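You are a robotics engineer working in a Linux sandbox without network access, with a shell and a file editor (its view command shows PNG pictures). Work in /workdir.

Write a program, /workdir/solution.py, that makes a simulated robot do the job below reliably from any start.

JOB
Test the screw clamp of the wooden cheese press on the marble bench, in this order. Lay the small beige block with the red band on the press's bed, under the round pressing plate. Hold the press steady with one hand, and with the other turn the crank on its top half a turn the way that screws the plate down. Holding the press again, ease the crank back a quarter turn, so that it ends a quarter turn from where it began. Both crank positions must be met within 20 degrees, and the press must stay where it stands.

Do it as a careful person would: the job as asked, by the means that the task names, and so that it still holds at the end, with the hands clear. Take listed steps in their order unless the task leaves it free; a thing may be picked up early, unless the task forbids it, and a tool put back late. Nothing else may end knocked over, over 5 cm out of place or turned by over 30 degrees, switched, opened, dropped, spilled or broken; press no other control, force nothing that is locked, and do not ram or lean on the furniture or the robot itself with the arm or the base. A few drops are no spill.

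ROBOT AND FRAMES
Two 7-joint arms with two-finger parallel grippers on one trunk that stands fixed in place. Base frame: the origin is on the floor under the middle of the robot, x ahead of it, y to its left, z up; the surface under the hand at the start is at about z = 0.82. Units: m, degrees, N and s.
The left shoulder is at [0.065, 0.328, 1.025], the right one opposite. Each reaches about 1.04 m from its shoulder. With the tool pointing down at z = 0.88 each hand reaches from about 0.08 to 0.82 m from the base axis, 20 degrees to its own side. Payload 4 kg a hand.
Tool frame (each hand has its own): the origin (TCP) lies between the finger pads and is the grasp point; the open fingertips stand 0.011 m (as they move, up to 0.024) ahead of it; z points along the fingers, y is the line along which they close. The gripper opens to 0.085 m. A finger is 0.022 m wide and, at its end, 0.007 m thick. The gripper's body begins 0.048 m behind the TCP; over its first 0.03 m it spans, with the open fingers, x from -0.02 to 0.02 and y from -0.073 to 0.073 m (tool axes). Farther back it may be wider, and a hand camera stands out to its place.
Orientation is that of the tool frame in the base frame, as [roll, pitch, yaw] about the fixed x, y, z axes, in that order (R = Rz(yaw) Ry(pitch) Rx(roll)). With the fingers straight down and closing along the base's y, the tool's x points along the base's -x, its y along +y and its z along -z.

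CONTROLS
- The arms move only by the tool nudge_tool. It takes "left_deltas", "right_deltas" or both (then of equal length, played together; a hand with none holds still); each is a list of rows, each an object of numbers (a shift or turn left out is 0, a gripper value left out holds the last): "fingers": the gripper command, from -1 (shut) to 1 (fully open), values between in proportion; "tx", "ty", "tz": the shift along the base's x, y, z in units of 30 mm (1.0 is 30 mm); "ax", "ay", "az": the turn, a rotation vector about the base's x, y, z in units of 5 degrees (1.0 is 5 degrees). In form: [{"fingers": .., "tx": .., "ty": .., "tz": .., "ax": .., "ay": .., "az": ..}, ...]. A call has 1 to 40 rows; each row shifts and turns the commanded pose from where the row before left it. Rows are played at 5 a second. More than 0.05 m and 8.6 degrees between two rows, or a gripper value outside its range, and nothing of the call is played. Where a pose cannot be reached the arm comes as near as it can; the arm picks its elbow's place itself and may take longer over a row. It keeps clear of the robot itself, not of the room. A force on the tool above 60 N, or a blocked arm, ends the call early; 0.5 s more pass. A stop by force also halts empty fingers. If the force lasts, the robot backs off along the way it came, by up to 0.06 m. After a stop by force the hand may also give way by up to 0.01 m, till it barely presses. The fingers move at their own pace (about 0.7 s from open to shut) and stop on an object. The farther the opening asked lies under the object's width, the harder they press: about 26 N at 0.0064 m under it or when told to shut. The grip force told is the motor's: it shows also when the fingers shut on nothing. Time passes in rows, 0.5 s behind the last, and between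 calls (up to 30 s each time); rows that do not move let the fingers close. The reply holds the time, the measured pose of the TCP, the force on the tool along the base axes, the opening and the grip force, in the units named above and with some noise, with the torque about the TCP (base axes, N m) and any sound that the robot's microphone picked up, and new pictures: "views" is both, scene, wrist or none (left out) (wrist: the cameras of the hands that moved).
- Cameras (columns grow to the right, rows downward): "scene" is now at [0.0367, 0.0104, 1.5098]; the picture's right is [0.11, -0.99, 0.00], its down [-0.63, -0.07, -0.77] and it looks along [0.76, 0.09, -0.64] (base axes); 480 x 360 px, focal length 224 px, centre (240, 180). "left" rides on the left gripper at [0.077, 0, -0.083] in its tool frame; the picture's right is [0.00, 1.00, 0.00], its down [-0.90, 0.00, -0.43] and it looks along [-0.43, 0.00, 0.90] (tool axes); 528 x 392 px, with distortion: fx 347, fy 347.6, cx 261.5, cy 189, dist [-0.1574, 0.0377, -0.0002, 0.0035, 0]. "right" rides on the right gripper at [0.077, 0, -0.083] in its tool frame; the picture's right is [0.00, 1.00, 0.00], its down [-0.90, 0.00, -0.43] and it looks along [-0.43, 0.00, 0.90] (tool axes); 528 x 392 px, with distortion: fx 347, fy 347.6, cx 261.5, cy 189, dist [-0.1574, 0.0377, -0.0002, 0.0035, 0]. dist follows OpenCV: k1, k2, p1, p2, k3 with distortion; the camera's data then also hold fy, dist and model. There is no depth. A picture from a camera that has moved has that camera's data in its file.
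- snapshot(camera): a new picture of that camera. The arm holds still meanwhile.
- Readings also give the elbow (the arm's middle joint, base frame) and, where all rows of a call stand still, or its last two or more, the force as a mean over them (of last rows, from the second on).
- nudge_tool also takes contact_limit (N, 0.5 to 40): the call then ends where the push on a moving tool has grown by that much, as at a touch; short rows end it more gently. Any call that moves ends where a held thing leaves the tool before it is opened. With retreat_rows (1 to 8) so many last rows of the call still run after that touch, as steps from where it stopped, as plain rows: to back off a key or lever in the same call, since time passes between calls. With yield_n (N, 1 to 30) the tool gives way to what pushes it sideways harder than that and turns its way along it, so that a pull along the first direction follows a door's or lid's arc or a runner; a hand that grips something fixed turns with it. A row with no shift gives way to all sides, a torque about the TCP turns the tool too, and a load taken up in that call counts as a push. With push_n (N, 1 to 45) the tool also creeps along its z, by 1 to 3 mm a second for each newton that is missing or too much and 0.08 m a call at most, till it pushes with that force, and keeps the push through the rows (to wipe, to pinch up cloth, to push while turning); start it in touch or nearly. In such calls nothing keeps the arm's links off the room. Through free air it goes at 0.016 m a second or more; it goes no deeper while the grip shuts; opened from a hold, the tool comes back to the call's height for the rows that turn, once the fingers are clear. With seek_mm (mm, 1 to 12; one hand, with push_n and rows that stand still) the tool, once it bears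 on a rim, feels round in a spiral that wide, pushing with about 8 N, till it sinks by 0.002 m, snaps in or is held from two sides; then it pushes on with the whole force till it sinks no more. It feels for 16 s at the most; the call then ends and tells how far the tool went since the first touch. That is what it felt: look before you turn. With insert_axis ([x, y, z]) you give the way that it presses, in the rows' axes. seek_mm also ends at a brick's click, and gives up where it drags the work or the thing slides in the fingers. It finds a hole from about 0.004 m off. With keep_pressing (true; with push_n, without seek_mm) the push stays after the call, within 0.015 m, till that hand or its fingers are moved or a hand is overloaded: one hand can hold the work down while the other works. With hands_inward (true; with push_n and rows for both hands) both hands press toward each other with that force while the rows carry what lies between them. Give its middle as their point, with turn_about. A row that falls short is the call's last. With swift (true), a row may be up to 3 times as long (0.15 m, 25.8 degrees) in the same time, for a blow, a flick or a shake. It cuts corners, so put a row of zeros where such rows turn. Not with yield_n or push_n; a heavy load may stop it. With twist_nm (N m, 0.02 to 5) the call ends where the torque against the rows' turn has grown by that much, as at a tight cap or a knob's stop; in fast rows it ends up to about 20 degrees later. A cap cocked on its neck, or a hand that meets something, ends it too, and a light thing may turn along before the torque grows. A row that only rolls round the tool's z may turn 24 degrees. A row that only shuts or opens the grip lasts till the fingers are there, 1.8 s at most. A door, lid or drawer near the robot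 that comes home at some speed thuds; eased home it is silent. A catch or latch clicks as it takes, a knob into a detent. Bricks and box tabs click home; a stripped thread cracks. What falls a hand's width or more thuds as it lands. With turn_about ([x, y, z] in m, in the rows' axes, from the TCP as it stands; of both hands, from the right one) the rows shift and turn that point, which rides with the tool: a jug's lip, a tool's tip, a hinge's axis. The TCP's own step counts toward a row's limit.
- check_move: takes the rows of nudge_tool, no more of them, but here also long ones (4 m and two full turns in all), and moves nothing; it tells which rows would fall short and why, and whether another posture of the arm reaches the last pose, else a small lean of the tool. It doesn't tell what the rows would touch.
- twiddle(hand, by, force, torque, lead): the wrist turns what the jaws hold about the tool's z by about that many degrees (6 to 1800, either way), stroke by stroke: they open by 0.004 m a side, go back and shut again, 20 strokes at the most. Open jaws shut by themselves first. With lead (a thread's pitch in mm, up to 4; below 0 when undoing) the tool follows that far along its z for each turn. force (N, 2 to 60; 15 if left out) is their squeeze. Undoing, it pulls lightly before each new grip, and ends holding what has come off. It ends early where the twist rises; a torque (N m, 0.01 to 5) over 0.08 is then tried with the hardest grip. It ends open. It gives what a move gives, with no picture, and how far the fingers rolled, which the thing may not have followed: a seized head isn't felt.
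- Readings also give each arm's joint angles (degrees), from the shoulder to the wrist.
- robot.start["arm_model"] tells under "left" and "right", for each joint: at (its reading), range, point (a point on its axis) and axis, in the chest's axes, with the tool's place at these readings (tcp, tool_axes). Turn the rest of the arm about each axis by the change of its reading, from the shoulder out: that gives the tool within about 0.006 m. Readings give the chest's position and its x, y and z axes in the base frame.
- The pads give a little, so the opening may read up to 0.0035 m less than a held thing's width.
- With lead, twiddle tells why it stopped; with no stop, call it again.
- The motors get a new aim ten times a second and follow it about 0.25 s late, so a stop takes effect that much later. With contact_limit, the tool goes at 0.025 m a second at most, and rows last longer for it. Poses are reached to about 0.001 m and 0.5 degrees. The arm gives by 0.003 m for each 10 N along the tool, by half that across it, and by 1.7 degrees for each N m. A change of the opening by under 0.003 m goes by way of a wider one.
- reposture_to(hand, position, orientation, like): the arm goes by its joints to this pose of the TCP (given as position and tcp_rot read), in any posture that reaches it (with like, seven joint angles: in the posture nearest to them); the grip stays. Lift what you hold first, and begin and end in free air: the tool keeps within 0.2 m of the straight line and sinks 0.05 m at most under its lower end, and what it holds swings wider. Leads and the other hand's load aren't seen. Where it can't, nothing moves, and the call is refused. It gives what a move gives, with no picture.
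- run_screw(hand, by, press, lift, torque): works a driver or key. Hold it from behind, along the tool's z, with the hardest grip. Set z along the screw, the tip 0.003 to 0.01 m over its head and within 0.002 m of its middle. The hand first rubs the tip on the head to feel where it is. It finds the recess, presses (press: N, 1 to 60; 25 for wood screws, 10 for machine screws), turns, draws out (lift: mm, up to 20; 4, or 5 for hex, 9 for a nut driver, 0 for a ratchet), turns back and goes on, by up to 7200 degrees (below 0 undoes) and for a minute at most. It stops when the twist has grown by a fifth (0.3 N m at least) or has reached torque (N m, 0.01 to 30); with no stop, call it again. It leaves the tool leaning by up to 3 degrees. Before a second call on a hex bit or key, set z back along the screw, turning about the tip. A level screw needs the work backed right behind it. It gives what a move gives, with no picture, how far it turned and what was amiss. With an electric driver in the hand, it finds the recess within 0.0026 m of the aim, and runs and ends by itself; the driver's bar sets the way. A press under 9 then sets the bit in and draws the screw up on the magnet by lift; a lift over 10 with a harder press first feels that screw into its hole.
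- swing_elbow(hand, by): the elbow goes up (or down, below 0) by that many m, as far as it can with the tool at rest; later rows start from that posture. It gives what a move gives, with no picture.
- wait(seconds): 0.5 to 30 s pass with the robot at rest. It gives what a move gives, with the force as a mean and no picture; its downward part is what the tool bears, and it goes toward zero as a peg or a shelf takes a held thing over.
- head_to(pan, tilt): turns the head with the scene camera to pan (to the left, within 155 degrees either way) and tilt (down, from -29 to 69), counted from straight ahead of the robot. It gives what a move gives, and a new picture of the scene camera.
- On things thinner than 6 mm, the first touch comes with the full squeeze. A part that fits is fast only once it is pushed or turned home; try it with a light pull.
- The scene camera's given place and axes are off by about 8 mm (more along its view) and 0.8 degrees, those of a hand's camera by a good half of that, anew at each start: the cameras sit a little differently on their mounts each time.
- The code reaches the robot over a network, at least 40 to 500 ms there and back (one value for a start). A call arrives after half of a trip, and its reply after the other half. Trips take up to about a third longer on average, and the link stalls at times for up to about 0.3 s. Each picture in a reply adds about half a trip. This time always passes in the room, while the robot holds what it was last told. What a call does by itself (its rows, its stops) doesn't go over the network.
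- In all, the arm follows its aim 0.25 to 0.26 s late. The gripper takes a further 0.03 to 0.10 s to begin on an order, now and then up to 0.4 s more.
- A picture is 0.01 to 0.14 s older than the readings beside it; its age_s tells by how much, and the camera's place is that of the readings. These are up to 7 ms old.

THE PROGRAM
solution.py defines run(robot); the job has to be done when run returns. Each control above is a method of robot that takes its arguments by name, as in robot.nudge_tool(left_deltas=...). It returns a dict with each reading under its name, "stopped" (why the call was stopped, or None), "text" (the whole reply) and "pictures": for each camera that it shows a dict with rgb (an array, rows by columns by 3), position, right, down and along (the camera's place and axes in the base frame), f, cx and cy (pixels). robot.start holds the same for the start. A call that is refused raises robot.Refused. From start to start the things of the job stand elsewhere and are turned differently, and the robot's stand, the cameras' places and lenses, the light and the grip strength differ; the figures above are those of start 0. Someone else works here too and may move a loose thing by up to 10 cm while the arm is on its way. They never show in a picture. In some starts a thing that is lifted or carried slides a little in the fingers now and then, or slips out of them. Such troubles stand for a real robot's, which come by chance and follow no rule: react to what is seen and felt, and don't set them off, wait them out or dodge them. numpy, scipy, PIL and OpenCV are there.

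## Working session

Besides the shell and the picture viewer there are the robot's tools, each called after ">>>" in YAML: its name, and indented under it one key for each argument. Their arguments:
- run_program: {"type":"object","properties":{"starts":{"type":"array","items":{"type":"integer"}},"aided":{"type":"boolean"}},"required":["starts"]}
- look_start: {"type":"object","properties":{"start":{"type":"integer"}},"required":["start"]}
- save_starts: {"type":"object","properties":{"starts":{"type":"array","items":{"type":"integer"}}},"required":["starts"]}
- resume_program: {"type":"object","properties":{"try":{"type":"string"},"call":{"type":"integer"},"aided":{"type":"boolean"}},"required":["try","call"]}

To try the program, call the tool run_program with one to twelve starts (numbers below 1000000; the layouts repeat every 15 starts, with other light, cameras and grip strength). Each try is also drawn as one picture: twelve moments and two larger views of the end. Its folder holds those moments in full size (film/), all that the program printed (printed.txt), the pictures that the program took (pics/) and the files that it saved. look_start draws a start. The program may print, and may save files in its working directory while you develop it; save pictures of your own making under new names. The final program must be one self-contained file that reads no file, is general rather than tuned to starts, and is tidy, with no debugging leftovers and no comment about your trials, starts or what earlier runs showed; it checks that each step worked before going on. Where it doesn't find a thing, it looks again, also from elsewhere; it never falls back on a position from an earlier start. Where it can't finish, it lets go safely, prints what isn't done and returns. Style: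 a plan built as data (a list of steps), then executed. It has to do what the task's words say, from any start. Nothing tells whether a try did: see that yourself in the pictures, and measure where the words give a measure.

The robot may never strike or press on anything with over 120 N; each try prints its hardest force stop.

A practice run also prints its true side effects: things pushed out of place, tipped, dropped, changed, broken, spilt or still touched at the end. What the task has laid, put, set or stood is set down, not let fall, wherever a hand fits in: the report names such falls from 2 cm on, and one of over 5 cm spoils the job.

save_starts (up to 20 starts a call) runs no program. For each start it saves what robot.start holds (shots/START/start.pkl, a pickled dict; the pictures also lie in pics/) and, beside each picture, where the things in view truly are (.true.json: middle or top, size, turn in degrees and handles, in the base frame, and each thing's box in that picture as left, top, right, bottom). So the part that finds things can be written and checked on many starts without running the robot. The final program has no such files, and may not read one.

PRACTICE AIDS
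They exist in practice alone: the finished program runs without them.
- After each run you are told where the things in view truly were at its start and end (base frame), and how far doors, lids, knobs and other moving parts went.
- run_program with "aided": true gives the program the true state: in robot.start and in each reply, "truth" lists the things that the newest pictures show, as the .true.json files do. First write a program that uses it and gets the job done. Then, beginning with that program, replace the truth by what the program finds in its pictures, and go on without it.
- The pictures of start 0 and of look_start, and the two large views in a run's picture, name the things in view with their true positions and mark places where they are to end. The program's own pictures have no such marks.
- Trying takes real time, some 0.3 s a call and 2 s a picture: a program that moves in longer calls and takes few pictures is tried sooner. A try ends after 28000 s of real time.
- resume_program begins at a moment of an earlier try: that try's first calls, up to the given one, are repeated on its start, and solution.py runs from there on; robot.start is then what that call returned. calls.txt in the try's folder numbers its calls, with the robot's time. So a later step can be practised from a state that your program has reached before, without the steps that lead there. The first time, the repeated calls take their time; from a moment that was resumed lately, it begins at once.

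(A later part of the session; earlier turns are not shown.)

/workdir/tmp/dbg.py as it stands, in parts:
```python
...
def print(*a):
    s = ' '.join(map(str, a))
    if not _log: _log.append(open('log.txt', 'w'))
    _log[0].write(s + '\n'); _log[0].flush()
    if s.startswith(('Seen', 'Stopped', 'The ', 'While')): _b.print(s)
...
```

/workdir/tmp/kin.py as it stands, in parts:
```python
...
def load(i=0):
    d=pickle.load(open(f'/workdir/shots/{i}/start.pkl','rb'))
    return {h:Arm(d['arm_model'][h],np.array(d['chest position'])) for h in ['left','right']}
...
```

>>> run_program:
  starts: [6,8,10,11,12,13,14]
  aided: true

```text
start 6: the program ran to its end; ended at 252 s after 101 calls; force stops 0; side effects: none; picture: runs/010_start6/film.png
truly, at the start (base frame, m): guava paste block middle [0.437, 0.173, 0.83], turned -157.0 degrees; cheese press bed top [0.72, 0.1, 0.935], turned -90.0 degrees; cheese press middle [0.702, 0.1, 0.985], turned -90.0 degrees; cheese press screw middle [0.72, 0.042, 1.185], turned to 0.0 degrees (shut 0.0, open 360.0); hooped curd middle [0.5, 0.35, 0.848], turned 90.0 degrees; cream jug middle [0.529, -0.218, 0.883], turned 150.0 degrees; hooped curd middle [0.5, 0.47, 0.848], turned 90.0 degrees; butter churn crank middle [0.68, -0.515, 1.03], turned to -0.0 degrees (shut 0.0, open 360.0); butter churn middle [0.687, -0.45, 0.95], turned -90.0 degrees; churn dasher middle [0.68, -0.45, 0.889], turned to -0.0 degrees (shut 0.0, open 360.0); cheese press spindle middle [0.72, 0.1, 1.086], slid to 0.0 (shut 0.0, open 0.048); whey cup middle [0.585, 0.084, 0.858], turned -90.0 degrees; sprung follower of the cheese press middle [0.72, 0.1, 1.028], slid to -0.0 (shut 0.0, open 0.02)
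truly, at the end (base frame, m): guava paste block middle [0.723, 0.099, 0.945], turned -161.0 degrees; cheese press bed top [0.72, 0.1, 0.935], turned -90.0 degrees; cheese press middle [0.703, 0.101, 0.985], turned -90.0 degrees; cheese press screw middle [0.662, 0.1, 1.185], turned to 88.8 degrees (shut 0.0, open 360.0); butter churn crank middle [0.68, -0.515, 1.03], turned to -0.0 degrees (shut 0.0, open 360.0); hooped curd middle [0.5, 0.35, 0.848], turned 90.0 degrees; cream jug middle [0.529, -0.218, 0.883], turned 150.0 degrees; hooped curd middle [0.5, 0.47, 0.848], turned 90.0 degrees; butter churn middle [0.687, -0.45, 0.95], turned -90.0 degrees; first meat safe door middle [0.659, -0.275, 1.549], turned to 0.0 degrees (shut 0.0, open 100.0); cheese press spindle middle [0.72, 0.1, 1.083], slid to 0.003 (shut 0.0, open 0.048); churn dasher middle [0.68, -0.45, 0.889], turned to -0.0 degrees (shut 0.0, open 360.0); sprung follower of the cheese press middle [0.72, 0.1, 1.025], slid to -0.0 (shut 0.0, open 0.02)
truly, parts that move: cheese press screw turns from 0 (shut) to 360 (open) degrees: 0 at the start, 0 to 178.7 on the way, 88.8 at the end; butter churn crank turns from 0 (shut) to 360 (open) degrees: -0 at the start, -0 to -0 on the way, -0 at the end; churn dasher turns from 0 (shut) to 360 (open) degrees: -0 at the start, -0 to -0 on the way, -0 at the end; cheese press spindle slides from 0 (shut) to 48 (open) mm: 0 at the start, 0 to 6 on the way, 3 at the end; sprung follower of the cheese press slides from 0 (shut) to 20 (open) mm: -0 at the start, -0 to -0 on the way, -0 at the end; first meat safe door turns from 0 (shut) to 100 (open) degrees: 0 at the start, 0 to 0 on the way, 0 at the end; dishcloth drawer slides from 0 (shut) to 331 (open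) mm: 0 at the start, 0 to 0 on the way, 0 at the end; lantern crank turns from 0 (shut) to 360 (open) degrees: -0 at the start, -0 to -0 on the way, -0 at the end
The block lies 3 mm from the middle of the bed.
Seen: the crank stands 179 degrees from where it began.
Seen: the plate has sunk by 6 mm.
Seen: the crank stands 89 degrees from where it began.

start 8: the program ran to its end; ended at 336 s after 140 calls; force stops 0; side effects: none; picture: runs/010_start8/film.png
truly, at the start (base frame, m): guava paste block middle [0.544, -0.022, 0.83], turned -102.0 degrees; cheese press bed top [0.77, 0.05, 0.935], turned -90.0 degrees; cheese press middle [0.752, 0.05, 0.985], turned -90.0 degrees; cheese press screw middle [0.77, -0.008, 1.185], turned to 0.0 degrees (shut 0.0, open 360.0); hooped curd middle [0.55, 0.3, 0.848], turned 90.0 degrees; cream jug middle [0.579, -0.268, 0.883], turned 150.0 degrees; hooped curd middle [0.55, 0.42, 0.848], turned 90.0 degrees; butter churn crank middle [0.73, -0.565, 1.03], turned to -0.0 degrees (shut 0.0, open 360.0)
truly, at the end (base frame, m): guava paste block middle [0.771, 0.052, 0.945], turned -112.0 degrees; cheese press bed top [0.77, 0.052, 0.935], turned -91.0 degrees; cheese press middle [0.753, 0.053, 0.985], turned -91.0 degrees; cheese press screw middle [0.712, 0.054, 1.185], turned to 90.1 degrees (shut 0.0, open 360.0); cream jug middle [0.579, -0.268, 0.883], turned 150.0 degrees; hooped curd middle [0.55, 0.3, 0.848], turned 90.0 degrees; hooped curd middle [0.55, 0.42, 0.848], turned 90.0 degrees; butter churn crank middle [0.73, -0.565, 1.03], turned to -0.0 degrees (shut 0.0, open 360.0); first meat safe door middle [0.709, -0.325, 1.549], turned to 0.0 degrees (shut 0.0,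 open 100.0)
truly, parts that move: cheese press screw turns from 0 (shut) to 360 (open) degrees: 0 at the start, 0 to 176.7 on the way, 90.1 at the end; butter churn crank turns from 0 (shut) to 360 (open) degrees: -0 at the start, -0 to -0 on the way, -0 at the end; first meat safe door turns from 0 (shut) to 100 (open) degrees: 0 at the start, 0 to 0 on the way, 0 at the end; sprung follower of the cheese press slides from 0 (shut) to 20 (open) mm: -0 at the start, -0 to -0 on the way, -0 at the end; cheese press spindle slides from 0 (shut) to 48 (open) mm: 0 at the start, 0 to 5.9 on the way, 3 at the end; dishcloth drawer slides from 0 (shut) to 331 (open) mm: 0 at the start, 0 to 0 on the way, 0 at the end; lantern crank turns from 0 (shut) to 360 (open) degrees: -0 at the start, -0 to -0 on the way, -0 at the end; churn dasher turns from 0 (shut) to 360 (open) degrees: -0 at the start, -0 to -0 on the way, -0 at the end
The block slipped out of the fingers.
The block slipped out of the fingers.
The block slipped out of the fingers.
The block lies 1 mm from the middle of the bed.
Seen: the crank stands 177 degrees from where it began.
Seen: the plate has sunk by 6 mm.
Seen: the crank stands 90 degrees from where it began.

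start 10: the program ran to its end; ended at 303 s after 141 calls; force stops 0; side effects: none; picture: runs/010_start10/film.png
truly, at the start (base frame, m): guava paste block middle [0.443, 0.178, 0.83], turned -27.0 degrees; cheese press bed top [0.72, 0.15, 0.935], turned -90.0 degrees; cheese press middle [0.702, 0.15, 0.985], turned -90.0 degrees; cheese press screw middle [0.72, 0.092, 1.185], turned to 0.0 degrees (shut 0.0, open 360.0); hooped curd middle [0.5, 0.4, 0.848], turned 90.0 degrees; cream jug middle [0.529, -0.168, 0.883], turned 150.0 degrees; butter churn crank middle [0.68, -0.465, 1.03], turned to -0.0 degrees (shut 0.0, open 360.0); hooped curd middle [0.5, 0.52, 0.848], turned 90.0 degrees; butter churn middle [0.687, -0.4, 0.95], turned -90.0 degrees; churn dasher middle [0.68, -0.4, 0.889], turned to -0.0 degrees (shut 0.0, open 360.0); cheese press spindle middle [0.72, 0.15, 1.086], slid to 0.0 (shut 0.0, open 0.048); whey cup middle [0.585, 0.134, 0.858], turned -90.0 degrees; sprung follower of the cheese press middle [0.72, 0.15, 1.028], slid to -0.0 (shut 0.0, open 0.02)
truly, at the end (base frame, m): guava paste block middle [0.718, 0.152, 0.945], turned -71.0 degrees; cheese press bed top [0.719, 0.151, 0.935], turned -91.0 degrees; cheese press middle [0.701, 0.152, 0.985], turned -91.0 degrees; cheese press screw middle [0.661, 0.153, 1.185], turned to 91.1 degrees (shut 0.0, open 360.0); butter churn crank middle [0.68, -0.465, 1.03], turned to -0.0 degrees (shut 0.0, open 360.0); hooped curd middle [0.5, 0.4, 0.848], turned 90.0 degrees; cheese press spindle middle [0.719, 0.151, 1.083], slid to 0.003 (shut 0.0, open 0.048); butter churn middle [0.687, -0.4, 0.95], turned -90.0 degrees; cream jug middle [0.529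, -0.168, 0.883], turned 150.0 degrees; hooped curd middle [0.5, 0.52, 0.848], turned 90.0 degrees; sprung follower of the cheese press middle [0.719, 0.151, 1.025], slid to -0.0 (shut 0.0, open 0.02); churn dasher middle [0.68, -0.4, 0.889], turned to -0.0 degrees (shut 0.0, open 360.0); first meat safe door middle [0.659, -0.225, 1.549], turned to 0.0 degrees (shut 0.0, open 100.0)
truly, parts that move: cheese press screw turns from 0 (shut) to 360 (open) degrees: 0 at the start, 0 to 178.3 on the way, 91.1 at the end; butter churn crank turns from 0 (shut) to 360 (open) degrees: -0 at the start, -0 to -0 on the way, -0 at the end; churn dasher turns from 0 (shut) to 360 (open) degrees: -0 at the start, -0 to -0 on the way, -0 at the end; cheese press spindle slides from 0 (shut) to 48 (open) mm: 0 at the start, 0 to 5.9 on the way, 3 at the end; sprung follower of the cheese press slides from 0 (shut) to 20 (open) mm: -0 at the start, -0 to -0 on the way, -0 at the end; first meat safe door turns from 0 (shut) to 100 (open) degrees: 0 at the start, 0 to 0 on the way, 0 at the end; dishcloth drawer slides from 0 (shut) to 331 (open) mm: 0 at the start, 0 to 0 on the way, 0 at the end; lantern crank turns from 0 (shut) to 360 (open) degrees: -0 at the start, -0 to -0 on the way, -0 at the end
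The block slipped out of the fingers.
The block slipped out of the fingers.
The block slipped out of the fingers.
The block lies 1 mm from the middle of the bed.
Seen: the crank stands 178 degrees from where it began.
Seen: the plate has sunk by 6 mm.
Seen: the crank stands 91 degrees from where it began.

start 11: the program ran to its end; ended at 214 s after 87 calls; force stops 0; side effects: none; picture: runs/010_start11/film.png
truly, at the start (base frame, m): guava paste block middle [0.459, 0.075, 0.83], turned -78.0 degrees; cheese press bed top [0.77, 0.05, 0.935], turned -90.0 degrees; cheese press middle [0.752, 0.05, 0.985], turned -90.0 degrees; cheese press screw middle [0.77, -0.008, 1.185], turned to 0.0 degrees (shut 0.0, open 360.0); hooped curd middle [0.55, 0.3, 0.848], turned 90.0 degrees; cream jug middle [0.579, -0.268, 0.883], turned 150.0 degrees; hooped curd middle [0.55, 0.42, 0.848], turned 90.0 degrees; butter churn crank middle [0.73, -0.565, 1.03], turned to -0.0 degrees (shut 0.0, open 360.0)
truly, at the end (base frame, m): guava paste block middle [0.769, 0.053, 0.945], turned -71.0 degrees; cheese press bed top [0.769, 0.051, 0.935], turned -91.0 degrees; cheese press middle [0.752, 0.051, 0.985], turned -91.0 degrees; cheese press screw middle [0.711, 0.054, 1.185], turned to 92.0 degrees (shut 0.0, open 360.0); cream jug middle [0.579, -0.268, 0.883], turned 150.0 degrees; hooped curd middle [0.55, 0.42, 0.848], turned 90.0 degrees; hooped curd middle [0.55, 0.3, 0.848], turned 90.0 degrees; butter churn crank middle [0.73, -0.565, 1.03], turned to -0.0 degrees (shut 0.0, open 360.0); first meat safe door middle [0.709, -0.325, 1.549], turned to 0.0 degrees (shut 0.0, open 100.0)
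truly, parts that move: cheese press screw turns from 0 (shut) to 360 (open) degrees: 0 at the start, 0 to 176.9 on the way, 92 at the end; butter churn crank turns from 0 (shut) to 360 (open) degrees: -0 at the start, -0 to -0 on the way, -0 at the end; first meat safe door turns from 0 (shut) to 100 (open) degrees: 0 at the start, 0 to 0 on the way, 0 at the end; sprung follower of the cheese press slides from 0 (shut) to 20 (open) mm: -0 at the start, -0 to -0 on the way, -0 at the end; cheese press spindle slides from 0 (shut) to 48 (open) mm: 0 at the start, 0 to 5.9 on the way, 3.1 at the end; dishcloth drawer slides from 0 (shut) to 331 (open) mm: 0 at the start, 0 to 0 on the way, 0 at the end; lantern crank turns from 0 (shut) to 360 (open) degrees: -0 at the start, -0 to -0 on the way, -0 at the end; churn dasher turns from 0 (shut) to 360 (open) degrees: -0 at the start, -0 to -0 on the way, -0 at the end
The block lies 3 mm from the middle of the bed.
Seen: the crank stands 177 degrees from where it began.
Seen: the plate has sunk by 6 mm.
Seen: the crank stands 92 degrees from where it began.

start 12: the program ran to its end; ended at 357 s after 88 calls; force stops 0; side effects: none; picture: runs/010_start12/film.png
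truly, at the start (base frame, m): guava paste block middle [0.468, 0.089, 0.83], turned -174.0 degrees; cheese press bed top [0.72, 0.1, 0.935], turned -90.0 degrees; cheese press middle [0.702, 0.1, 0.985], turned -90.0 degrees; cheese press screw middle [0.72, 0.042, 1.185], turned to 0.0 degrees (shut 0.0, open 360.0); hooped curd middle [0.5, 0.35, 0.848], turned 90.0 degrees; cream jug middle [0.529, -0.218, 0.883], turned 150.0 degrees; hooped curd middle [0.5, 0.47, 0.848], turned 90.0 degrees; butter churn crank middle [0.68, -0.515, 1.03], turned to -0.0 degrees (shut 0.0, open 360.0); butter churn middle [0.687, -0.45, 0.95], turned -90.0 degrees; churn dasher middle [0.68, -0.45, 0.889], turned to -0.0 degrees (shut 0.0, open 360.0); cheese press spindle middle [0.72, 0.1, 1.086], slid to 0.0 (shut 0.0, open 0.048); whey cup middle [0.585, 0.084, 0.858], turned -90.0 degrees; sprung follower of the cheese press middle [0.72, 0.1, 1.028], slid to -0.0 (shut 0.0, open 0.02)
truly, at the end (base frame, m): guava paste block middle [0.468, 0.089, 0.83], turned -174.0 degrees; cheese press bed top [0.72, 0.1, 0.935], turned -90.0 degrees; cheese press middle [0.702, 0.1, 0.985], turned -90.0 degrees; cheese press screw middle [0.72, 0.042, 1.185], turned to 0.0 degrees (shut 0.0, open 360.0); whey cup middle [0.585, 0.084, 0.858], turned -90.0 degrees; sprung follower of the cheese press middle [0.72, 0.1, 1.028], slid to -0.0 (shut 0.0, open 0.02); cheese press spindle middle [0.72, 0.1, 1.086], slid to 0.0 (shut 0.0, open 0.048); hooped curd middle [0.5, 0.35, 0.848], turned 90.0 degrees; cream jug middle [0.529, -0.218, 0.883], turned 150.0 degrees; butter churn crank middle [0.68, -0.515, 1.03], turned to -0.0 degrees (shut 0.0, open 360.0); butter churn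 middle [0.687, -0.45, 0.95], turned -90.0 degrees; first meat safe door middle [0.659, -0.275, 1.549], turned to 0.0 degrees (shut 0.0, open 100.0); hooped curd middle [0.5, 0.47, 0.848], turned 90.0 degrees; churn dasher middle [0.68, -0.45, 0.889], turned to -0.0 degrees (shut 0.0, open 360.0)
truly, parts that move: cheese press screw turns from 0 (shut) to 360 (open) degrees: 0 at the start, 0 to 0 on the way, 0 at the end; butter churn crank turns from 0 (shut) to 360 (open) degrees: -0 at the start, -0 to -0 on the way, -0 at the end; churn dasher turns from 0 (shut) to 360 (open) degrees: -0 at the start, -0 to -0 on the way, -0 at the end; cheese press spindle slides from 0 (shut) to 48 (open) mm: 0 at the start, 0 to 0 on the way, 0 at the end; sprung follower of the cheese press slides from 0 (shut) to 20 (open) mm: -0 at the start, -0 to -0 on the way, -0 at the end; first meat safe door turns from 0 (shut) to 100 (open) degrees: 0 at the start, 0 to 0 on the way, 0 at the end
Stopped: the block could not be brought under the plate. Not done: lay the block under the plate; draw the hands back; hold the press; turn the crank half a turn down; let go of the press; see that the plate sank; hold the press again; ease the crank back a quarter turn; let go of the press again; take the hands clear; see that the press stayed in its place.

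start 13: the program ran to its end; ended at 226 s after 87 calls; force stops 0; side effects: none; picture: runs/010_start13/film.png
truly, at the start (base frame, m): guava paste block middle [0.386, 0.172, 0.83], turned 72.0 degrees; cheese press bed top [0.67, 0.1, 0.935], turned -90.0 degrees; cheese press middle [0.652, 0.1, 0.985], turned -90.0 degrees; cheese press screw middle [0.67, 0.042, 1.185], turned to 0.0 degrees (shut 0.0, open 360.0); hooped curd middle [0.45, 0.35, 0.848], turned 90.0 degrees; cream jug middle [0.479, -0.218, 0.883], turned 150.0 degrees; hooped curd middle [0.45, 0.47, 0.848], turned 90.0 degrees; butter churn crank middle [0.63, -0.515, 1.03], turned to -0.0 degrees (shut 0.0, open 360.0); butter churn middle [0.637, -0.45, 0.95], turned -90.0 degrees; churn dasher middle [0.63, -0.45, 0.889], turned to -0.0 degrees (shut 0.0, open 360.0); cheese press spindle middle [0.67, 0.1, 1.086], slid to 0.0 (shut 0.0, open 0.048); sprung follower of the cheese press middle [0.67, 0.1, 1.028], slid to -0.0 (shut 0.0, open 0.02); whey cup middle [0.535, 0.084, 0.858], turned -90.0 degrees
truly, at the end (base frame, m): guava paste block middle [0.672, 0.104, 0.945], turned 19.0 degrees; cheese press bed top [0.67, 0.104, 0.935], turned -91.0 degrees; cheese press middle [0.653, 0.104, 0.985], turned -91.0 degrees; cheese press screw middle [0.612, 0.108, 1.185], turned to 93.3 degrees (shut 0.0, open 360.0); butter churn crank middle [0.63, -0.515, 1.03], turned to -0.0 degrees (shut 0.0, open 360.0); hooped curd middle [0.45, 0.35, 0.848], turned 90.0 degrees; cream jug middle [0.479, -0.218, 0.883], turned 150.0 degrees; butter churn middle [0.637, -0.45, 0.95], turned -90.0 degrees; cheese press spindle middle [0.67, 0.104, 1.083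], slid to 0.0031 (shut 0.0, open 0.048); hooped curd middle [0.45, 0.47, 0.848], turned 90.0 degrees; first meat safe door middle [0.609, -0.275, 1.549], turned to 0.0 degrees (shut 0.0, open 100.0); churn dasher middle [0.63, -0.45, 0.889], turned to -0.0 degrees (shut 0.0, open 360.0); sprung follower of the cheese press middle [0.67, 0.104, 1.025], slid to -0.0 (shut 0.0, open 0.02)
truly, parts that move: cheese press screw turns from 0 (shut) to 360 (open) degrees: 0 at the start, 0 to 179.1 on the way, 93.3 at the end; butter churn crank turns from 0 (shut) to 360 (open) degrees: -0 at the start, -0 to -0 on the way, -0 at the end; churn dasher turns from 0 (shut) to 360 (open) degrees: -0 at the start, -0 to -0 on the way, -0 at the end; cheese press spindle slides from 0 (shut) to 48 (open) mm: 0 at the start, 0 to 6 on the way, 3.1 at the end; sprung follower of the cheese press slides from 0 (shut) to 20 (open) mm: -0 at the start, -0 to -0 on the way, -0 at the end; first meat safe door turns from 0 (shut) to 100 (open) degrees: 0 at the start, 0 to 0 on the way, 0 at the end; dishcloth drawer slides from 0 (shut) to 331 (open) mm: 0 at the start, 0 to 0 on the way, 0 at the end; lantern crank turns from 0 (shut) to 360 (open) degrees: -0 at the start, -0 to -0 on the way, -0 at the end
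The block lies 2 mm from the middle of the bed.
Seen: the crank stands 179 degrees from where it began.
Seen: the plate has sunk by 6 mm.
Seen: the crank stands 94 degrees from where it began.

start 14: the program ran to its end; ended at 249 s after 87 calls; force stops 0; side effects: none; picture: runs/010_start14/film.png
truly, at the start (base frame, m): guava paste block middle [0.445, 0.011, 0.83], turned -71.0 degrees; cheese press bed top [0.67, 0.1, 0.935], turned -90.0 degrees; cheese press middle [0.652, 0.1, 0.985], turned -90.0 degrees; cheese press screw middle [0.67, 0.042, 1.185], turned to 0.0 degrees (shut 0.0, open 360.0); hooped curd middle [0.45, 0.35, 0.848], turned 90.0 degrees; cream jug middle [0.479, -0.218, 0.883], turned 150.0 degrees; hooped curd middle [0.45, 0.47, 0.848], turned 90.0 degrees; butter churn crank middle [0.63, -0.515, 1.03], turned to -0.0 degrees (shut 0.0, open 360.0); butter churn middle [0.637, -0.45, 0.95], turned -90.0 degrees; churn dasher middle [0.63, -0.45, 0.889], turned to -0.0 degrees (shut 0.0, open 360.0); cheese press spindle middle [0.67, 0.1, 1.086], slid to 0.0 (shut 0.0, open 0.048); sprung follower of the cheese press middle [0.67, 0.1, 1.028], slid to -0.0 (shut 0.0, open 0.02); whey cup middle [0.535, 0.084, 0.858], turned -90.0 degrees
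truly, at the end (base frame, m): guava paste block middle [0.671, 0.104, 0.945], turned -72.0 degrees; cheese press bed top [0.669, 0.102, 0.935], turned -91.0 degrees; cheese press middle [0.651, 0.102, 0.985], turned -91.0 degrees; cheese press screw middle [0.611, 0.106, 1.185], turned to 92.9 degrees (shut 0.0, open 360.0); butter churn crank middle [0.63, -0.515, 1.03], turned to -0.0 degrees (shut 0.0, open 360.0); hooped curd middle [0.45, 0.35, 0.848], turned 90.0 degrees; cream jug middle [0.479, -0.218, 0.883], turned 150.0 degrees; butter churn middle [0.637, -0.45, 0.95], turned -90.0 degrees; cheese press spindle middle [0.669, 0.102, 1.083], slid to 0.0031 (shut 0.0, open 0.048); first meat safe door middle [0.609, -0.275, 1.549], turned to 0.0 degrees (shut 0.0, open 100.0); hooped curd middle [0.45, 0.47, 0.848], turned 90.0 degrees; churn dasher middle [0.63, -0.45, 0.889], turned to -0.0 degrees (shut 0.0, open 360.0); sprung follower of the cheese press middle [0.669, 0.102, 1.025], slid to -0.0 (shut 0.0, open 0.02)
truly, parts that move: cheese press screw turns from 0 (shut) to 360 (open) degrees: 0 at the start, 0 to 177.1 on the way, 92.9 at the end; butter churn crank turns from 0 (shut) to 360 (open) degrees: -0 at the start, -0 to -0 on the way, -0 at the end; churn dasher turns from 0 (shut) to 360 (open) degrees: -0 at the start, -0 to -0 on the way, -0 at the end; cheese press spindle slides from 0 (shut) to 48 (open) mm: 0 at the start, 0 to 5.9 on the way, 3.1 at the end; sprung follower of the cheese press slides from 0 (shut) to 20 (open) mm: -0 at the start, -0 to -0 on the way, -0 at the end; first meat safe door turns from 0 (shut) to 100 (open) degrees: 0 at the start, 0 to 0 on the way, 0 at the end; dishcloth drawer slides from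 0 (shut) to 331 (open) mm: 0 at the start, 0 to 0 on the way, 0 at the end; mould drawer slides from 0 (shut) to 331 (open) mm: 0 at the start, 0 to 0 on the way, 0 at the end
The block lies 2 mm from the middle of the bed.
Seen: the crank stands 177 degrees from where it began.
Seen: the plate has sunk by 6 mm.
Seen: the crank stands 93 degrees from where it began.
```

```bash
cd /workdir; cat > tmp/lg.sh <<'E'
#!/bin/sh
sed -E 's/ q=\[[^]]*\]//; s/view Press\([^)]*\)//; s/nudge_tool //; s/ \([0-9.]+s\)//; s/  +/ /g; s/STOPPED stopped in/STOP/' "$1" | cut -c1-${2:-170}
E
chmod +x tmp/lg.sh; tmp/lg.sh runs/010_start12/log.txt 220 | sed -n '/Done: find/,$p' | grep -v snapshot | head -48; echo ......; for k in 8 10; do tmp/lg.sh runs/010_start$k/log.txt | sed -n '/Done: find/,/Done: lay/p' | grep -E 'carry|slipped|< locate|< approach|w=0.0[0-5]|STOP' ; echo; done
```

```text
Done: find the press.
> locate_block None None
 < spot_blocks => [[0.477 0.092 0.82 ]] 
 > enter right [Pose([0.464 0.063 1.018],az45,dip55),Pose([0.429 0.099 1.018],az45,dip55),Pose([0.475 0.109 1.018],az45,dip55)..4]
 < enter => False 
 > enter right [Pose([0.464 0.063 1.018],az45,dip55),Pose([0.429 0.099 1.018],az45,dip55),Pose([0.475 0.109 1.018],az45,dip55)]
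 #6 right n=20 t=26 p=[0.465 0.063 1.015] F=[0.1 0. 0.2] w=0.0850/0 T [0.468, 0.089, 0.83] -174
 < enter => True 
 < find_block => Block([0.469 0.089 0.82 ],6.3,0.02) 
 #8 right n=4 t=28 p=[0.428 0.1 1.019] F=[ 0.2 -0.7 0.2] w=0.0850/0 T [0.468, 0.089, 0.83] -174
 #10 right n=3 t=29 p=[0.474 0.109 1.02 ] F=[ 0.1 -0.9 0.6] w=0.0850/0 T [0.468, 0.089, 0.83] -174
 < find_block => Block([0.468 0.09 0.82 ],6.3,0.02) 
 < standing_things [view,view,view] Block([0.468 0.09 0.82 ],6.3,0.02) => arr(2310, 3) 
< locate_block => [right,Block([0.468 0.09 0.82 ],6.3,0.02),arr(2310, 3)] 
> approach_block right Block([0.468 0.09 0.82 ],6.3,0.02) arr(2310, 3)
 < grasps right Block([0.468 0.09 0.82 ],6.3,0.02) arr(2310, 3) => [Grasp(s0,dip52,az20,pd52,[0.662 0.04 0.935]),Grasp(s0,dip62,az20,pd62,[0.662 0.04 0.935]),Grasp(s0,dip42,az20,pd42,[0.662 0.04 0.935])..12] 
 > enter right [Pose([0.406 0.083 1.009],az6,dip52),Pose([0.406 0.083 0.919],az6,dip52),Pose([0.462 0.089 0.848],az6,dip52)..9]
 < enter => False 
 > enter right [Pose([0.42 0.084 1.018],az6,dip62),Pose([0.42 0.084 0.928],az6,dip62),Pose([0.462 0.089 0.848],az6,dip62)..9]
 < enter => False 
 > enter right [Pose([0.395 0.081 0.996],az6,dip42),Pose([0.395 0.081 0.906],az6,dip42),Pose([0.462 0.089 0.846],az6,dip42)..9]
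 < enter => False 
 > enter right [Pose([0.406 0.083 1.009],az6,dip52),Pose([0.406 0.083 0.919],az6,dip52),Pose([0.462 0.089 0.848],az6,dip52)..9]
 < enter => False 
 > enter right [Pose([0.42 0.084 1.018],az6,dip62),Pose([0.42 0.084 0.928],az6,dip62),Pose([0.462 0.089 0.848],az6,dip62)..9]
 < enter => False 
 > enter right [Pose([0.395 0.081 0.996],az6,dip42),Pose([0.395 0.081 0.906],az6,dip42),Pose([0.462 0.089 0.846],az6,dip42)..9]
 < enter => False 
 > enter right [Pose([0.475 0.028 1.009],az96,dip52),Pose([0.475 0.028 0.919],az96,dip52),Pose([0.469 0.083 0.848],az96,dip52)..9]
 < enter => False 
 > enter right [Pose([0.474 0.041 1.018],az96,dip62),Pose([0.474 0.041 0.928],az96,dip62),Pose([0.469 0.083 0.848],az96,dip62)..9]
 < enter => False 
 > enter right [Pose([0.477 0.016 0.996],az96,dip42),Pose([0.477 0.016 0.906],az96,dip42),Pose([0.469 0.083 0.846],az96,dip42)..9]
 < enter => False 
 > enter right [Pose([0.475 0.028 1.009],az96,dip52),Pose([0.475 0.028 0.919],az96,dip52),Pose([0.469 0.083 0.848],az96,dip52)..9]
 < enter => False 
 > enter right [Pose([0.474 0.041 1.018],az96,dip62),Pose([0.474 0.041 0.928],az96,dip62),Pose([0.469 0.083 0.848],az96,dip62)..9]
 < enter => False 
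 > enter right [Pose([0.477 0.016 0.996],az96,dip42),Pose([0.477 0.016 0.906],az96,dip42),Pose([0.469 0.083 0.846],az96,dip42)..9]
 < enter => False 
< approach_block => None 
> locate_block [0.468 0.09 0.82 ] left
 > enter right [Pose([ 0.42 -0.36 1.22],az55,dip5)]
 #12 reposture_to right n=0 t=55 p=[ 0.42 -0.36 1.22] F=[0.6 0.6 0.1] w=0.0850/0 T [0.468, 0.089, 0.83] -174
 < enter => True 
 > enter left [Pose([0.422 0.076 1.018],az-31,dip55),Pose([0.448 0.119 1.018],az-31,dip55),Pose([0.47 0.077 1.018],az-31,dip55)..4]
 #13 reposture_to left n=0 t=63 p=[0.422 0.076 1.018] F=[-0.5 0.2 -0.1] w=0.0849/0 T [0.468, 0.089, 0.83] -174
 < enter => True 
......
< locate_block => [left,Block([ 0.544 -0.022 0.82 ],77.2,0.02),arr(2184, 3)] 
< approach_block => Grasp(s3,dip62,az-20,pd62,[0.714 0.116 0.935]) 
 #19 left n=6 t=50 p=[ 0.538 -0.021 0.851] F=[-1.4 0.3 1. ] w=0.0481/32 T [0.544, -0.022, 0.83] -102
> carry_block left Block([ 0.544 -0.022 0.82 ],78.7,0.02) Grasp(s3,dip62,az-20,pd62,[0.714 0.116 0.935])
 #20 left n=15 t=54 p=[0.551 0.163 0.988] F=[ 0.8 0.7 -0.1] w=0.0383/0 STOP row 15 (left hand): the held thing left the tool; the commanded pose is now the measured one T
The block slipped out of the fingers.
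< carry_block => [0.551 0.163 0.82 ] 
#21 left n=4 t=57 p=[0.525 0.172 1.04 ] F=[-1.1 -0.8 0.8] w=0.0383/0 T [0.549, 0.077, 0.83] -105
#22 left n=2 t=58 p=[0.525 0.172 1.04 ] F=[ 0.5 -0.3 -0.2] w=0.0383/0 T [0.549, 0.077, 0.83] -105
 #23 left n=3 t=61 p=[0.508 0.144 1.019] F=[-0.1 0.1 -0.3] w=0.0383/0 T [0.549, 0.077, 0.83] -105
 #25 left n=5 t=66 p=[0.503 0.062 1.016] F=[-0.2 -0.4 0.9] w=0.0383/0 T [0.549, 0.077, 0.83] -105
 #27 left n=4 t=68 p=[0.528 0.107 1.018] F=[-0.4 -0.1 0.6] w=0.0383/0 T [0.549, 0.077, 0.83] -105
 #29 left n=3 t=70 p=[0.549 0.066 1.018] F=[ 0.7 -0.4 -0.5] w=0.0383/0 T [0.549, 0.077, 0.83] -105
< locate_block => [left,Block([0.55 0.077 0.82 ],73.5,0.02),arr(1722, 3)] 
 #31 reposture_to left n=0 t=76 p=[0.49 0.095 1.008] F=[ 0.1 -0.2 -0.7] w=0.0383/0 T [0.549, 0.077, 0.83] -105
< approach_block => Grasp(s3,dip52,az-20,pd52,[0.714 0.116 0.935]) 
 #38 left n=6 t=89 p=[0.542 0.08 0.849] F=[ 0.2 -0.4 0.4] w=0.0476/33 T [0.549, 0.078, 0.83] -105
> carry_block left Block([0.549 0.077 0.82 ],74.7,0.02) Grasp(s3,dip52,az-20,pd52,[0.714 0.116 0.935])
 #39 left n=11 t=92 p=[0.552 0.165 0.987] F=[ 0.1 0.9 -0.1] w=0.0381/0 T [0.556, 0.123, 0.83] -109
The block slipped out of the fingers.
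< carry_block => [0.552 0.165 0.82 ] 
#40 left n=4 t=93 p=[0.552 0.165 0.987] F=[-0.4 0.6 -0.1] w=0.0381/0 STOP row 1 (left hand): the held thing left the tool; the commanded pose is now the measured one T [0
#41 left n=2 t=94 p=[0.552 0.164 0.999] F=[ 0.4 -0.2 0. ] w=0.0381/0 T [0.556, 0.123, 0.83] -109
 #42 left n=3 t=97 p=[0.507 0.146 1.019] F=[-0.1 0. 0.3] w=0.0381/0 T [0.556, 0.123, 0.83] -109
 #44 left n=4 t=99 p=[0.525 0.193 1.017] F=[-0.3 0.1 -0.4] w=0.0381/0 T [0.556, 0.123, 0.83] -109
 #46 left n=3 t=101 p=[0.555 0.159 1.019] F=[ 0.8 -1.5 1.1] w=0.0381/0 T [0.556, 0.123, 0.83] -109
< locate_block => [left,Block([0.556 0.123 0.82 ],69.9,0.02),arr(1694, 3)] 
 #48 left n=4 t=106 p=[0.497 0.145 1.009] F=[-0.4 -1. -0.3] w=0.0381/0 T [0.556, 0.123, 0.83] -109
< approach_block => Grasp(s3,dip52,az-20,pd52,[0.714 0.116 0.935]) 
 #55 left n=6 t=119 p=[0.548 0.126 0.848] F=[-0.4 -0.6 1.6] w=0.0477/35 T [0.556, 0.123, 0.83] -109
> carry_block left Block([0.556 0.124 0.82 ],70.9,0.02) Grasp(s3,dip52,az-20,pd52,[0.714 0.116 0.935])
 #56 left n=9 t=122 p=[0.549 0.126 0.977] F=[-0.8 -0.1 1.5] w=0.0377/0 STOP row 7 (left hand): the held thing left the tool; the commanded pose is now the measured one T 
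The block slipped out of the fingers.
< carry_block => [0.549 0.126 0.82 ] 
#57 left n=4 t=125 p=[0.513 0.137 1.024] F=[-0.3 0.5 0.1] w=0.0377/0 T [0.557, 0.123, 0.83] -109
#58 left n=2 t=126 p=[0.513 0.137 1.024] F=[ 0.2 0.2 -0.2] w=0.0377/0 T [0.557, 0.123, 0.83] -109
 #59 left n=3 t=129 p=[0.504 0.109 1.018] F=[ 0.4 -1. -0.3] w=0.0377/0 T [0.557, 0.123, 0.83] -109
 #61 left n=3 t=131 p=[0.524 0.155 1.018] F=[0.5 0.5 0. ] w=0.0377/0 T [0.557, 0.123, 0.83] -109
 #63 left n=3 t=134 p=[0.551 0.114 1.018] F=[ 0.1 0.5 -0.2] w=0.0377/0 T [0.557, 0.123, 0.83] -109
< locate_block => [left,Block([0.557 0.123 0.82 ],70.6,0.02),arr(1666, 3)] 
 #65 left n=4 t=139 p=[0.499 0.144 1.008] F=[ 0.2 0.3 -1.3] w=0.0377/0 T [0.557, 0.123, 0.83] -109
< approach_block => Grasp(s3,dip52,az-20,pd52,[0.714 0.116 0.935]) 
 #72 left n=6 t=152 p=[0.548 0.125 0.847] F=[-0.4 0.7 1.8] w=0.0480/32 T [0.557, 0.122, 0.83] -109
> carry_block left Block([0.557 0.123 0.82 ],70.2,0.02) Grasp(s3,dip52,az-20,pd52,[0.714 0.116 0.935])
 #73 left n=9 t=154 p=[0.554 0.164 0.988] F=[ 0.6 -0.9 -0.3] w=0.0480/32 T [0.562, 0.161, 0.971] -109
 #74 left n=8 t=162 p=[0.707 0.118 0.989] F=[ 0.9 -0.9 -0.7] w=0.0480/33 T [0.715, 0.115, 0.972] -110
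 #75 left n=22 t=166 p=[0.707 0.119 0.962] F=[0.6 0.3 1.5] w=0.0480/32 STOP row 17 (left hand): the force on the tool changed by as much as was asked; the commanded pose 
< carry_block => [0.714 0.116 0.935] 
< locate_block => [left,Block([0.716 0.116 0.935],67.5,0.02),[]] 
< approach_block => Grasp(s3,dip30,az-20,pd30,[0.77 0.049 0.935]) 
 #87 left n=6 t=190 p=[0.708 0.118 0.958] F=[-0.1 0.4 1. ] w=0.0476/35 T [0.716, 0.115, 0.945] -109
> carry_block left Block([0.715 0.116 0.935],71.6,0.02) Grasp(s3,dip30,az-20,pd30,[0.77 0.049 0.935])
 #88 left n=2 t=191 p=[0.708 0.118 0.966] F=[ 0.1 0. -0.5] w=0.0476/34 T [0.716, 0.116, 0.953] -109
 #89 left n=5 t=196 p=[0.763 0.052 0.965] F=[-0.1 -0.1 0. ] w=0.0476/34 T [0.77, 0.05, 0.952] -111
 #90 left n=13 t=198 p=[0.763 0.052 0.958] F=[-0.1 0.6 0.3] w=0.0476/35 STOP row 7 (left hand): the force on the tool changed by as much as was asked; the commanded pose 
< carry_block => [0.77 0.049 0.935] 
< locate_block => [left,Block([0.771 0.049 0.935],66.4,0.02),[]] 

< locate_block => [right,Block([0.445 0.18 0.82 ],152.4,0.02),arr(1064, 3)] 
< approach_block => Grasp(s3,dip52,az20,pd52,[0.663 0.09 0.935]) 
 #19 right n=6 t=50 p=[0.441 0.173 0.848] F=[-0.1 -1. -0.6] w=0.0477/26 T [0.444, 0.177, 0.83] -28
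> carry_block right Block([0.444 0.179 0.82 ],151.7,0.02) Grasp(s3,dip52,az20,pd52,[0.663 0.09 0.935])
 #20 right n=14 t=53 p=[0.499 0.046 0.988] F=[-0.7 0.3 0.2] w=0.0380/0 STOP row 14 (right hand): the held thing left the tool; the commanded pose is now the measured one 
The block slipped out of the fingers.
< carry_block => [0.499 0.046 0.82 ] 
#21 right n=4 t=56 p=[0.465 0.031 1.034] F=[-0.2 0.3 0.3] w=0.0380/0 T [0.467, 0.124, 0.83] -46
#22 right n=2 t=57 p=[0.465 0.031 1.034] F=[-0.4 0.3 0.1] w=0.0380/0 T [0.467, 0.124, 0.83] -46
 #23 right n=5 t=60 p=[0.484 0.017 1.019] F=[-0.1 0.7 0.1] w=0.0380/0 T [0.467, 0.124, 0.83] -46
 #25 right n=5 t=63 p=[0.458 0.098 1.017] F=[ 0.1 -0.4 -0.3] w=0.0380/0 T [0.467, 0.124, 0.83] -46
 #27 right n=4 t=65 p=[0.42 0.131 1.019] F=[-0.2 0.2 0.9] w=0.0380/0 T [0.467, 0.124, 0.83] -46
 #29 right n=3 t=66 p=[0.464 0.146 1.017] F=[ 0. 0.2 -0.1] w=0.0380/0 T [0.467, 0.124, 0.83] -46
< locate_block => [right,Block([0.469 0.125 0.82 ],134.5,0.02),arr(1799, 3)] 
 #31 right n=5 t=70 p=[0.424 0.079 1.009] F=[0.4 0.3 0. ] w=0.0380/0 T [0.467, 0.124, 0.83] -46
< approach_block => Grasp(s3,dip52,az20,pd52,[0.663 0.09 0.935]) 
 #38 right n=6 t=81 p=[0.463 0.12 0.848] F=[0.2 0. 0.6] w=0.0477/26 T [0.467, 0.124, 0.83] -45
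> carry_block right Block([0.467 0.125 0.82 ],135.4,0.02) Grasp(s3,dip52,az20,pd52,[0.663 0.09 0.935])
 #39 right n=12 t=84 p=[0.502 0.041 0.988] F=[ 0.1 -0.4 -0.8] w=0.0379/0 STOP row 12 (right hand): the held thing left the tool; the commanded pose is now the measured on
The block slipped out of the fingers.
< carry_block => [0.502 0.041 0.82 ] 
#40 right n=4 t=87 p=[0.467 0.028 1.036] F=[-0.3 -0.2 0. ] w=0.0379/0 T [0.488, 0.08, 0.83] -58
#41 right n=2 t=88 p=[0.467 0.028 1.035] F=[-0.2 -0.4 -0.2] w=0.0379/0 T [0.488, 0.08, 0.83] -58
 #42 right n=5 t=92 p=[0.487 0.012 1.018] F=[0. 0.1 0.3] w=0.0379/0 T [0.488, 0.08, 0.83] -58
 #44 right n=4 t=93 p=[0.453 0.05 1.017] F=[0.3 0.6 0. ] w=0.0379/0 T [0.488, 0.08, 0.83] -58
 #46 right n=3 t=94 p=[0.501 0.055 1.017] F=[-0.1 0.1 0.2] w=0.0379/0 T [0.488, 0.08, 0.83] -58
< locate_block => [right,Block([0.49 0.081 0.82 ],123.8,0.02),arr(1778, 3)] 
 #48 right n=4 t=99 p=[0.439 0.049 1.01 ] F=[-0.2 -0.7 0.1] w=0.0379/0 T [0.488, 0.08, 0.83] -58
< approach_block => Grasp(s3,dip52,az20,pd52,[0.663 0.09 0.935]) 
 #55 right n=6 t=109 p=[0.483 0.076 0.849] F=[-1. -0.1 0.4] w=0.0475/27 T [0.488, 0.08, 0.83] -57
> carry_block right Block([0.489 0.081 0.82 ],123.1,0.02) Grasp(s3,dip52,az20,pd52,[0.663 0.09 0.935])
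 #56 right n=10 t=111 p=[0.481 0.076 0.978] F=[-0.1 0.7 -0.6] w=0.0383/0 STOP row 7 (right hand): the held thing left the tool; the commanded pose is now the measured one
The block slipped out of the fingers.
< carry_block => [0.481 0.076 0.82 ] 
#57 right n=4 t=114 p=[0.449 0.056 1.026] F=[ 0.3 0.1 -0.1] w=0.0383/0 T [0.488, 0.08, 0.83] -57
#58 right n=2 t=115 p=[0.449 0.056 1.026] F=[-0.8 0. -0.2] w=0.0383/0 T [0.488, 0.08, 0.83] -57
 #59 right n=3 t=118 p=[0.468 0.047 1.017] F=[-0.1 -0.2 0.5] w=0.0383/0 T [0.488, 0.08, 0.83] -57
 #61 right n=4 t=120 p=[0.434 0.082 1.019] F=[-0.2 0. -0.3] w=0.0383/0 T [0.488, 0.08, 0.83] -57
 #63 right n=3 t=121 p=[0.48 0.091 1.017] F=[-0.1 -0.5 -0.5] w=0.0383/0 T [0.488, 0.08, 0.83] -57
< locate_block => [right,Block([0.49 0.081 0.82 ],124.2,0.02),arr(1554, 3)] 
 #65 right n=4 t=124 p=[0.438 0.048 1.009] F=[ 0.6 0.6 -0.6] w=0.0383/0 T [0.488, 0.08, 0.83] -57
< approach_block => Grasp(s3,dip52,az20,pd52,[0.663 0.09 0.935]) 
 #72 right n=6 t=135 p=[0.482 0.076 0.847] F=[ 0.1 -0.4 0.8] w=0.0481/27 T [0.488, 0.08, 0.83] -57
> carry_block right Block([0.489 0.081 0.82 ],123.8,0.02) Grasp(s3,dip52,az20,pd52,[0.663 0.09 0.935])
 #73 right n=10 t=137 p=[0.501 0.043 0.987] F=[ 0.6 0.4 -0.4] w=0.0481/27 T [0.508, 0.046, 0.97] -70
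 #74 right n=8 t=145 p=[0.658 0.086 0.988] F=[-0.7 0.4 -0.4] w=0.0481/26 T [0.665, 0.088, 0.971] -70
 #75 right n=22 t=148 p=[0.658 0.086 0.962] F=[-0.2 0.5 0.9] w=0.0481/26 STOP row 17 (right hand): the force on the tool changed by as much as was asked; the commanded po
< carry_block => [0.663 0.09 0.935] 
< locate_block => [right,Block([0.667 0.09 0.935],107.6,0.02),[]] 
< approach_block => Grasp(s3,dip30,az20,pd30,[0.721 0.15 0.935]) 
 #87 right n=6 t=168 p=[0.66 0.089 0.959] F=[-0.3 0.1 -0.2] w=0.0481/26 T [0.665, 0.09, 0.945] -71
> carry_block right Block([0.666 0.09 0.935],108.5,0.02) Grasp(s3,dip30,az20,pd30,[0.721 0.15 0.935])
 #88 right n=2 t=169 p=[0.659 0.088 0.967] F=[ 0.4 -0.6 -1.4] w=0.0481/26 T [0.664, 0.089, 0.952] -71
 #89 right n=5 t=173 p=[0.714 0.149 0.966] F=[ 0.6 -0.4 0.5] w=0.0481/27 T [0.719, 0.151, 0.952] -70
 #90 right n=13 t=175 p=[0.714 0.149 0.959] F=[ 0. -0.1 0. ] w=0.0481/26 STOP row 7 (right hand): the force on the tool changed by as much as was asked; the commanded pos
< carry_block => [0.721 0.15 0.935] 
< locate_block => [right,Block([0.72 0.152 0.935],107.9,0.02),[]] 
```

```bash
cd /workdir; grep -E '^ *#' runs/010_start12/log.txt | grep -v snap | cut -c1-150 | head -16; tmp/lg.sh runs/010_start12/log.txt 260 | grep -E 'grasps|< approach|< locate' | head -8; python3 - <<'E'
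import pickle,numpy as np
np.set_printoptions(precision=3,suppress=True)
d=pickle.load(open('shots/12/start.pkl','rb'))
for h in ('left','right'):
    m=d['arm_model'][h];print(h,m['at'],m['range'],d[h+'_elbow'],d[h+'_position'])
print(d['chest position'],d['chest axes'])
E
```

```text
    #1 nudge_tool left n=27 t=8 p=[0.42  0.361 1.221] F=[-0.3  0.2 -0.4] w=0.0849/0 q=[ 54 -51  68 128 -47  34  99] T [0.468, 0.089, 0.83] -174
    #3 reposture_to right n=0 t=19 p=[ 0.42 -0.36  1.22] F=[ 0.  -0.2  0.5] w=0.0850/0 q=[-112   40  -86  114  128  -64  -69] T [0.468, 0.089, 0.83] -
    #6 nudge_tool right n=20 t=26 p=[0.465 0.063 1.015] F=[0.1 0.  0.2] w=0.0850/0 q=[-104  -22 -132  103  137  -33 -140] T [0.468, 0.089, 0.83] -174
  #8 nudge_tool right n=4 t=28 p=[0.428 0.1   1.019] F=[ 0.2 -0.7  0.2] w=0.0850/0 q=[ -93  -23 -128  103  141  -32 -150] T [0.468, 0.089, 0.83] -174
  #10 nudge_tool right n=3 t=29 p=[0.474 0.109 1.02 ] F=[ 0.1 -0.9  0.6] w=0.0850/0 q=[-102  -27 -132   96  138  -36 -146] T [0.468, 0.089, 0.83] -174
    #12 reposture_to right n=0 t=55 p=[ 0.42 -0.36  1.22] F=[0.6 0.6 0.1] w=0.0850/0 q=[-112   39  -86  114  128  -64  -69] T [0.468, 0.089, 0.83] -17
    #13 reposture_to left n=0 t=63 p=[0.422 0.076 1.018] F=[-0.5  0.2 -0.1] w=0.0849/0 q=[ 42   0   5 123  10  22 -15] T [0.468, 0.089, 0.83] -174
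  #15 nudge_tool left n=3 t=64 p=[0.448 0.119 1.018] F=[ 0.5  0.3 -0.5] w=0.0849/0 q=[ 36   0   9 123  -5  22   8] T [0.468, 0.089, 0.83] -174
  #17 nudge_tool left n=3 t=65 p=[0.469 0.076 1.018] F=[ 0.2 -0.1 -0.5] w=0.0849/0 q=[ 39   5   8 118  -1  22  -1] T [0.468, 0.089, 0.83] -174
    #19 reposture_to left n=0 t=93 p=[0.42 0.36 1.22] F=[ 0.6 -0.9  0.3] w=0.0849/0 q=[ 61 -62  61 128 -20  25  71] T [0.468, 0.089, 0.83] -174
    #20 nudge_tool right n=20 t=98 p=[0.454 0.062 1.018] F=[ 0.7  0.1 -0.5] w=0.0850/0 q=[-105  -19 -135  105  141  -30 -143] T [0.468, 0.089, 0.83] -
  #22 nudge_tool right n=3 t=100 p=[0.419 0.098 1.017] F=[0.  0.9 0.5] w=0.0850/0 q=[ -93  -22 -129  104  143  -30 -150] T [0.468, 0.089, 0.83] -174
  #24 nudge_tool right n=3 t=101 p=[0.467 0.108 1.017] F=[-0.1  0.  -0.1] w=0.0850/0 q=[-102  -26 -133   97  138  -35 -145] T [0.468, 0.089, 0.83] -17
    #26 reposture_to right n=0 t=118 p=[ 0.42 -0.36  1.22] F=[0.  0.4 0.5] w=0.0850/0 q=[-112   39  -86  114  128  -65  -69] T [0.468, 0.089, 0.83] -1
    #27 nudge_tool left n=15 t=123 p=[0.423 0.075 1.018] F=[-0.1 -0.1 -0.6] w=0.0849/0 q=[ 22   1 -16 122  11  22 -16] T [0.468, 0.089, 0.83] -174
  #29 nudge_tool left n=4 t=125 p=[0.45  0.12  1.019] F=[ 0.   0.3 -0.4] w=0.0849/0 q=[ 14   1 -12 123  -7  22  10] T [0.468, 0.089, 0.83] -174
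< locate_block => [right,Block([0.468 0.09 0.82 ],6.3,0.02),arr(2310, 3)] 
 < grasps right Block([0.468 0.09 0.82 ],6.3,0.02) arr(2310, 3) => [Grasp(s0,dip52,az20,pd52,[0.662 0.04 0.935]),Grasp(s0,dip62,az20,pd62,[0.662 0.04 0.935]),Grasp(s0,dip42,az20,pd42,[0.662 0.04 0.935])..12] 
< approach_block => None 
< locate_block => [left,Block([0.468 0.091 0.82 ],5.4,0.02),arr(1736, 3)] 
 < grasps left Block([0.468 0.091 0.82 ],5.4,0.02) arr(1736, 3) => [Grasp(s0,dip52,az-20,pd52,[0.662 0.164 0.935]),Grasp(s0,dip62,az-20,pd62,[0.662 0.164 0.935]),Grasp(s0,dip42,az-20,pd42,[0.662 0.164 0.935])..12] 
< approach_block => None 
< locate_block => [right,Block([0.469 0.09 0.82 ],5.6,0.02),arr(1967, 3)] 
 < grasps right Block([0.469 0.09 0.82 ],5.6,0.02) arr(1967, 3) => [Grasp(s0,dip52,az20,pd52,[0.662 0.04 0.935]),Grasp(s0,dip62,az20,pd62,[0.662 0.04 0.935]),Grasp(s0,dip42,az20,pd42,[0.662 0.04 0.935])..6] 
left [105.96, -29.65, 68.89, 92.84, 27.76, 97.73, 144.13] [[-175.0, 175.0], [-126.0, 126.0], [-175.0, 175.0], [2.0, 145.0], [-175.0, 175.0], [-117.0, 117.0], [-175.0, 175.0]] [0.1267, 0.5238, 1.3916] [0.3736, 0.3353, 1.1293]
right [-107.81, -17.91, -80.03, 89.88, -17.74, 93.2, -152.74] [[-175.0, 175.0], [-126.0, 126.0], [-175.0, 175.0], [2.0, 145.0], [-175.0, 175.0], [-117.0, 117.0], [-175.0, 175.0]] [0.0904, -0.1987, 1.4223] [0.3735, -0.3356, 1.1293]
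[-0.0002, 0.0002, 1.025] [[1.0, 0.0, 0.0], [0.0, 1.0, 0.0], [0.0, 0.0, 1.0]]
```

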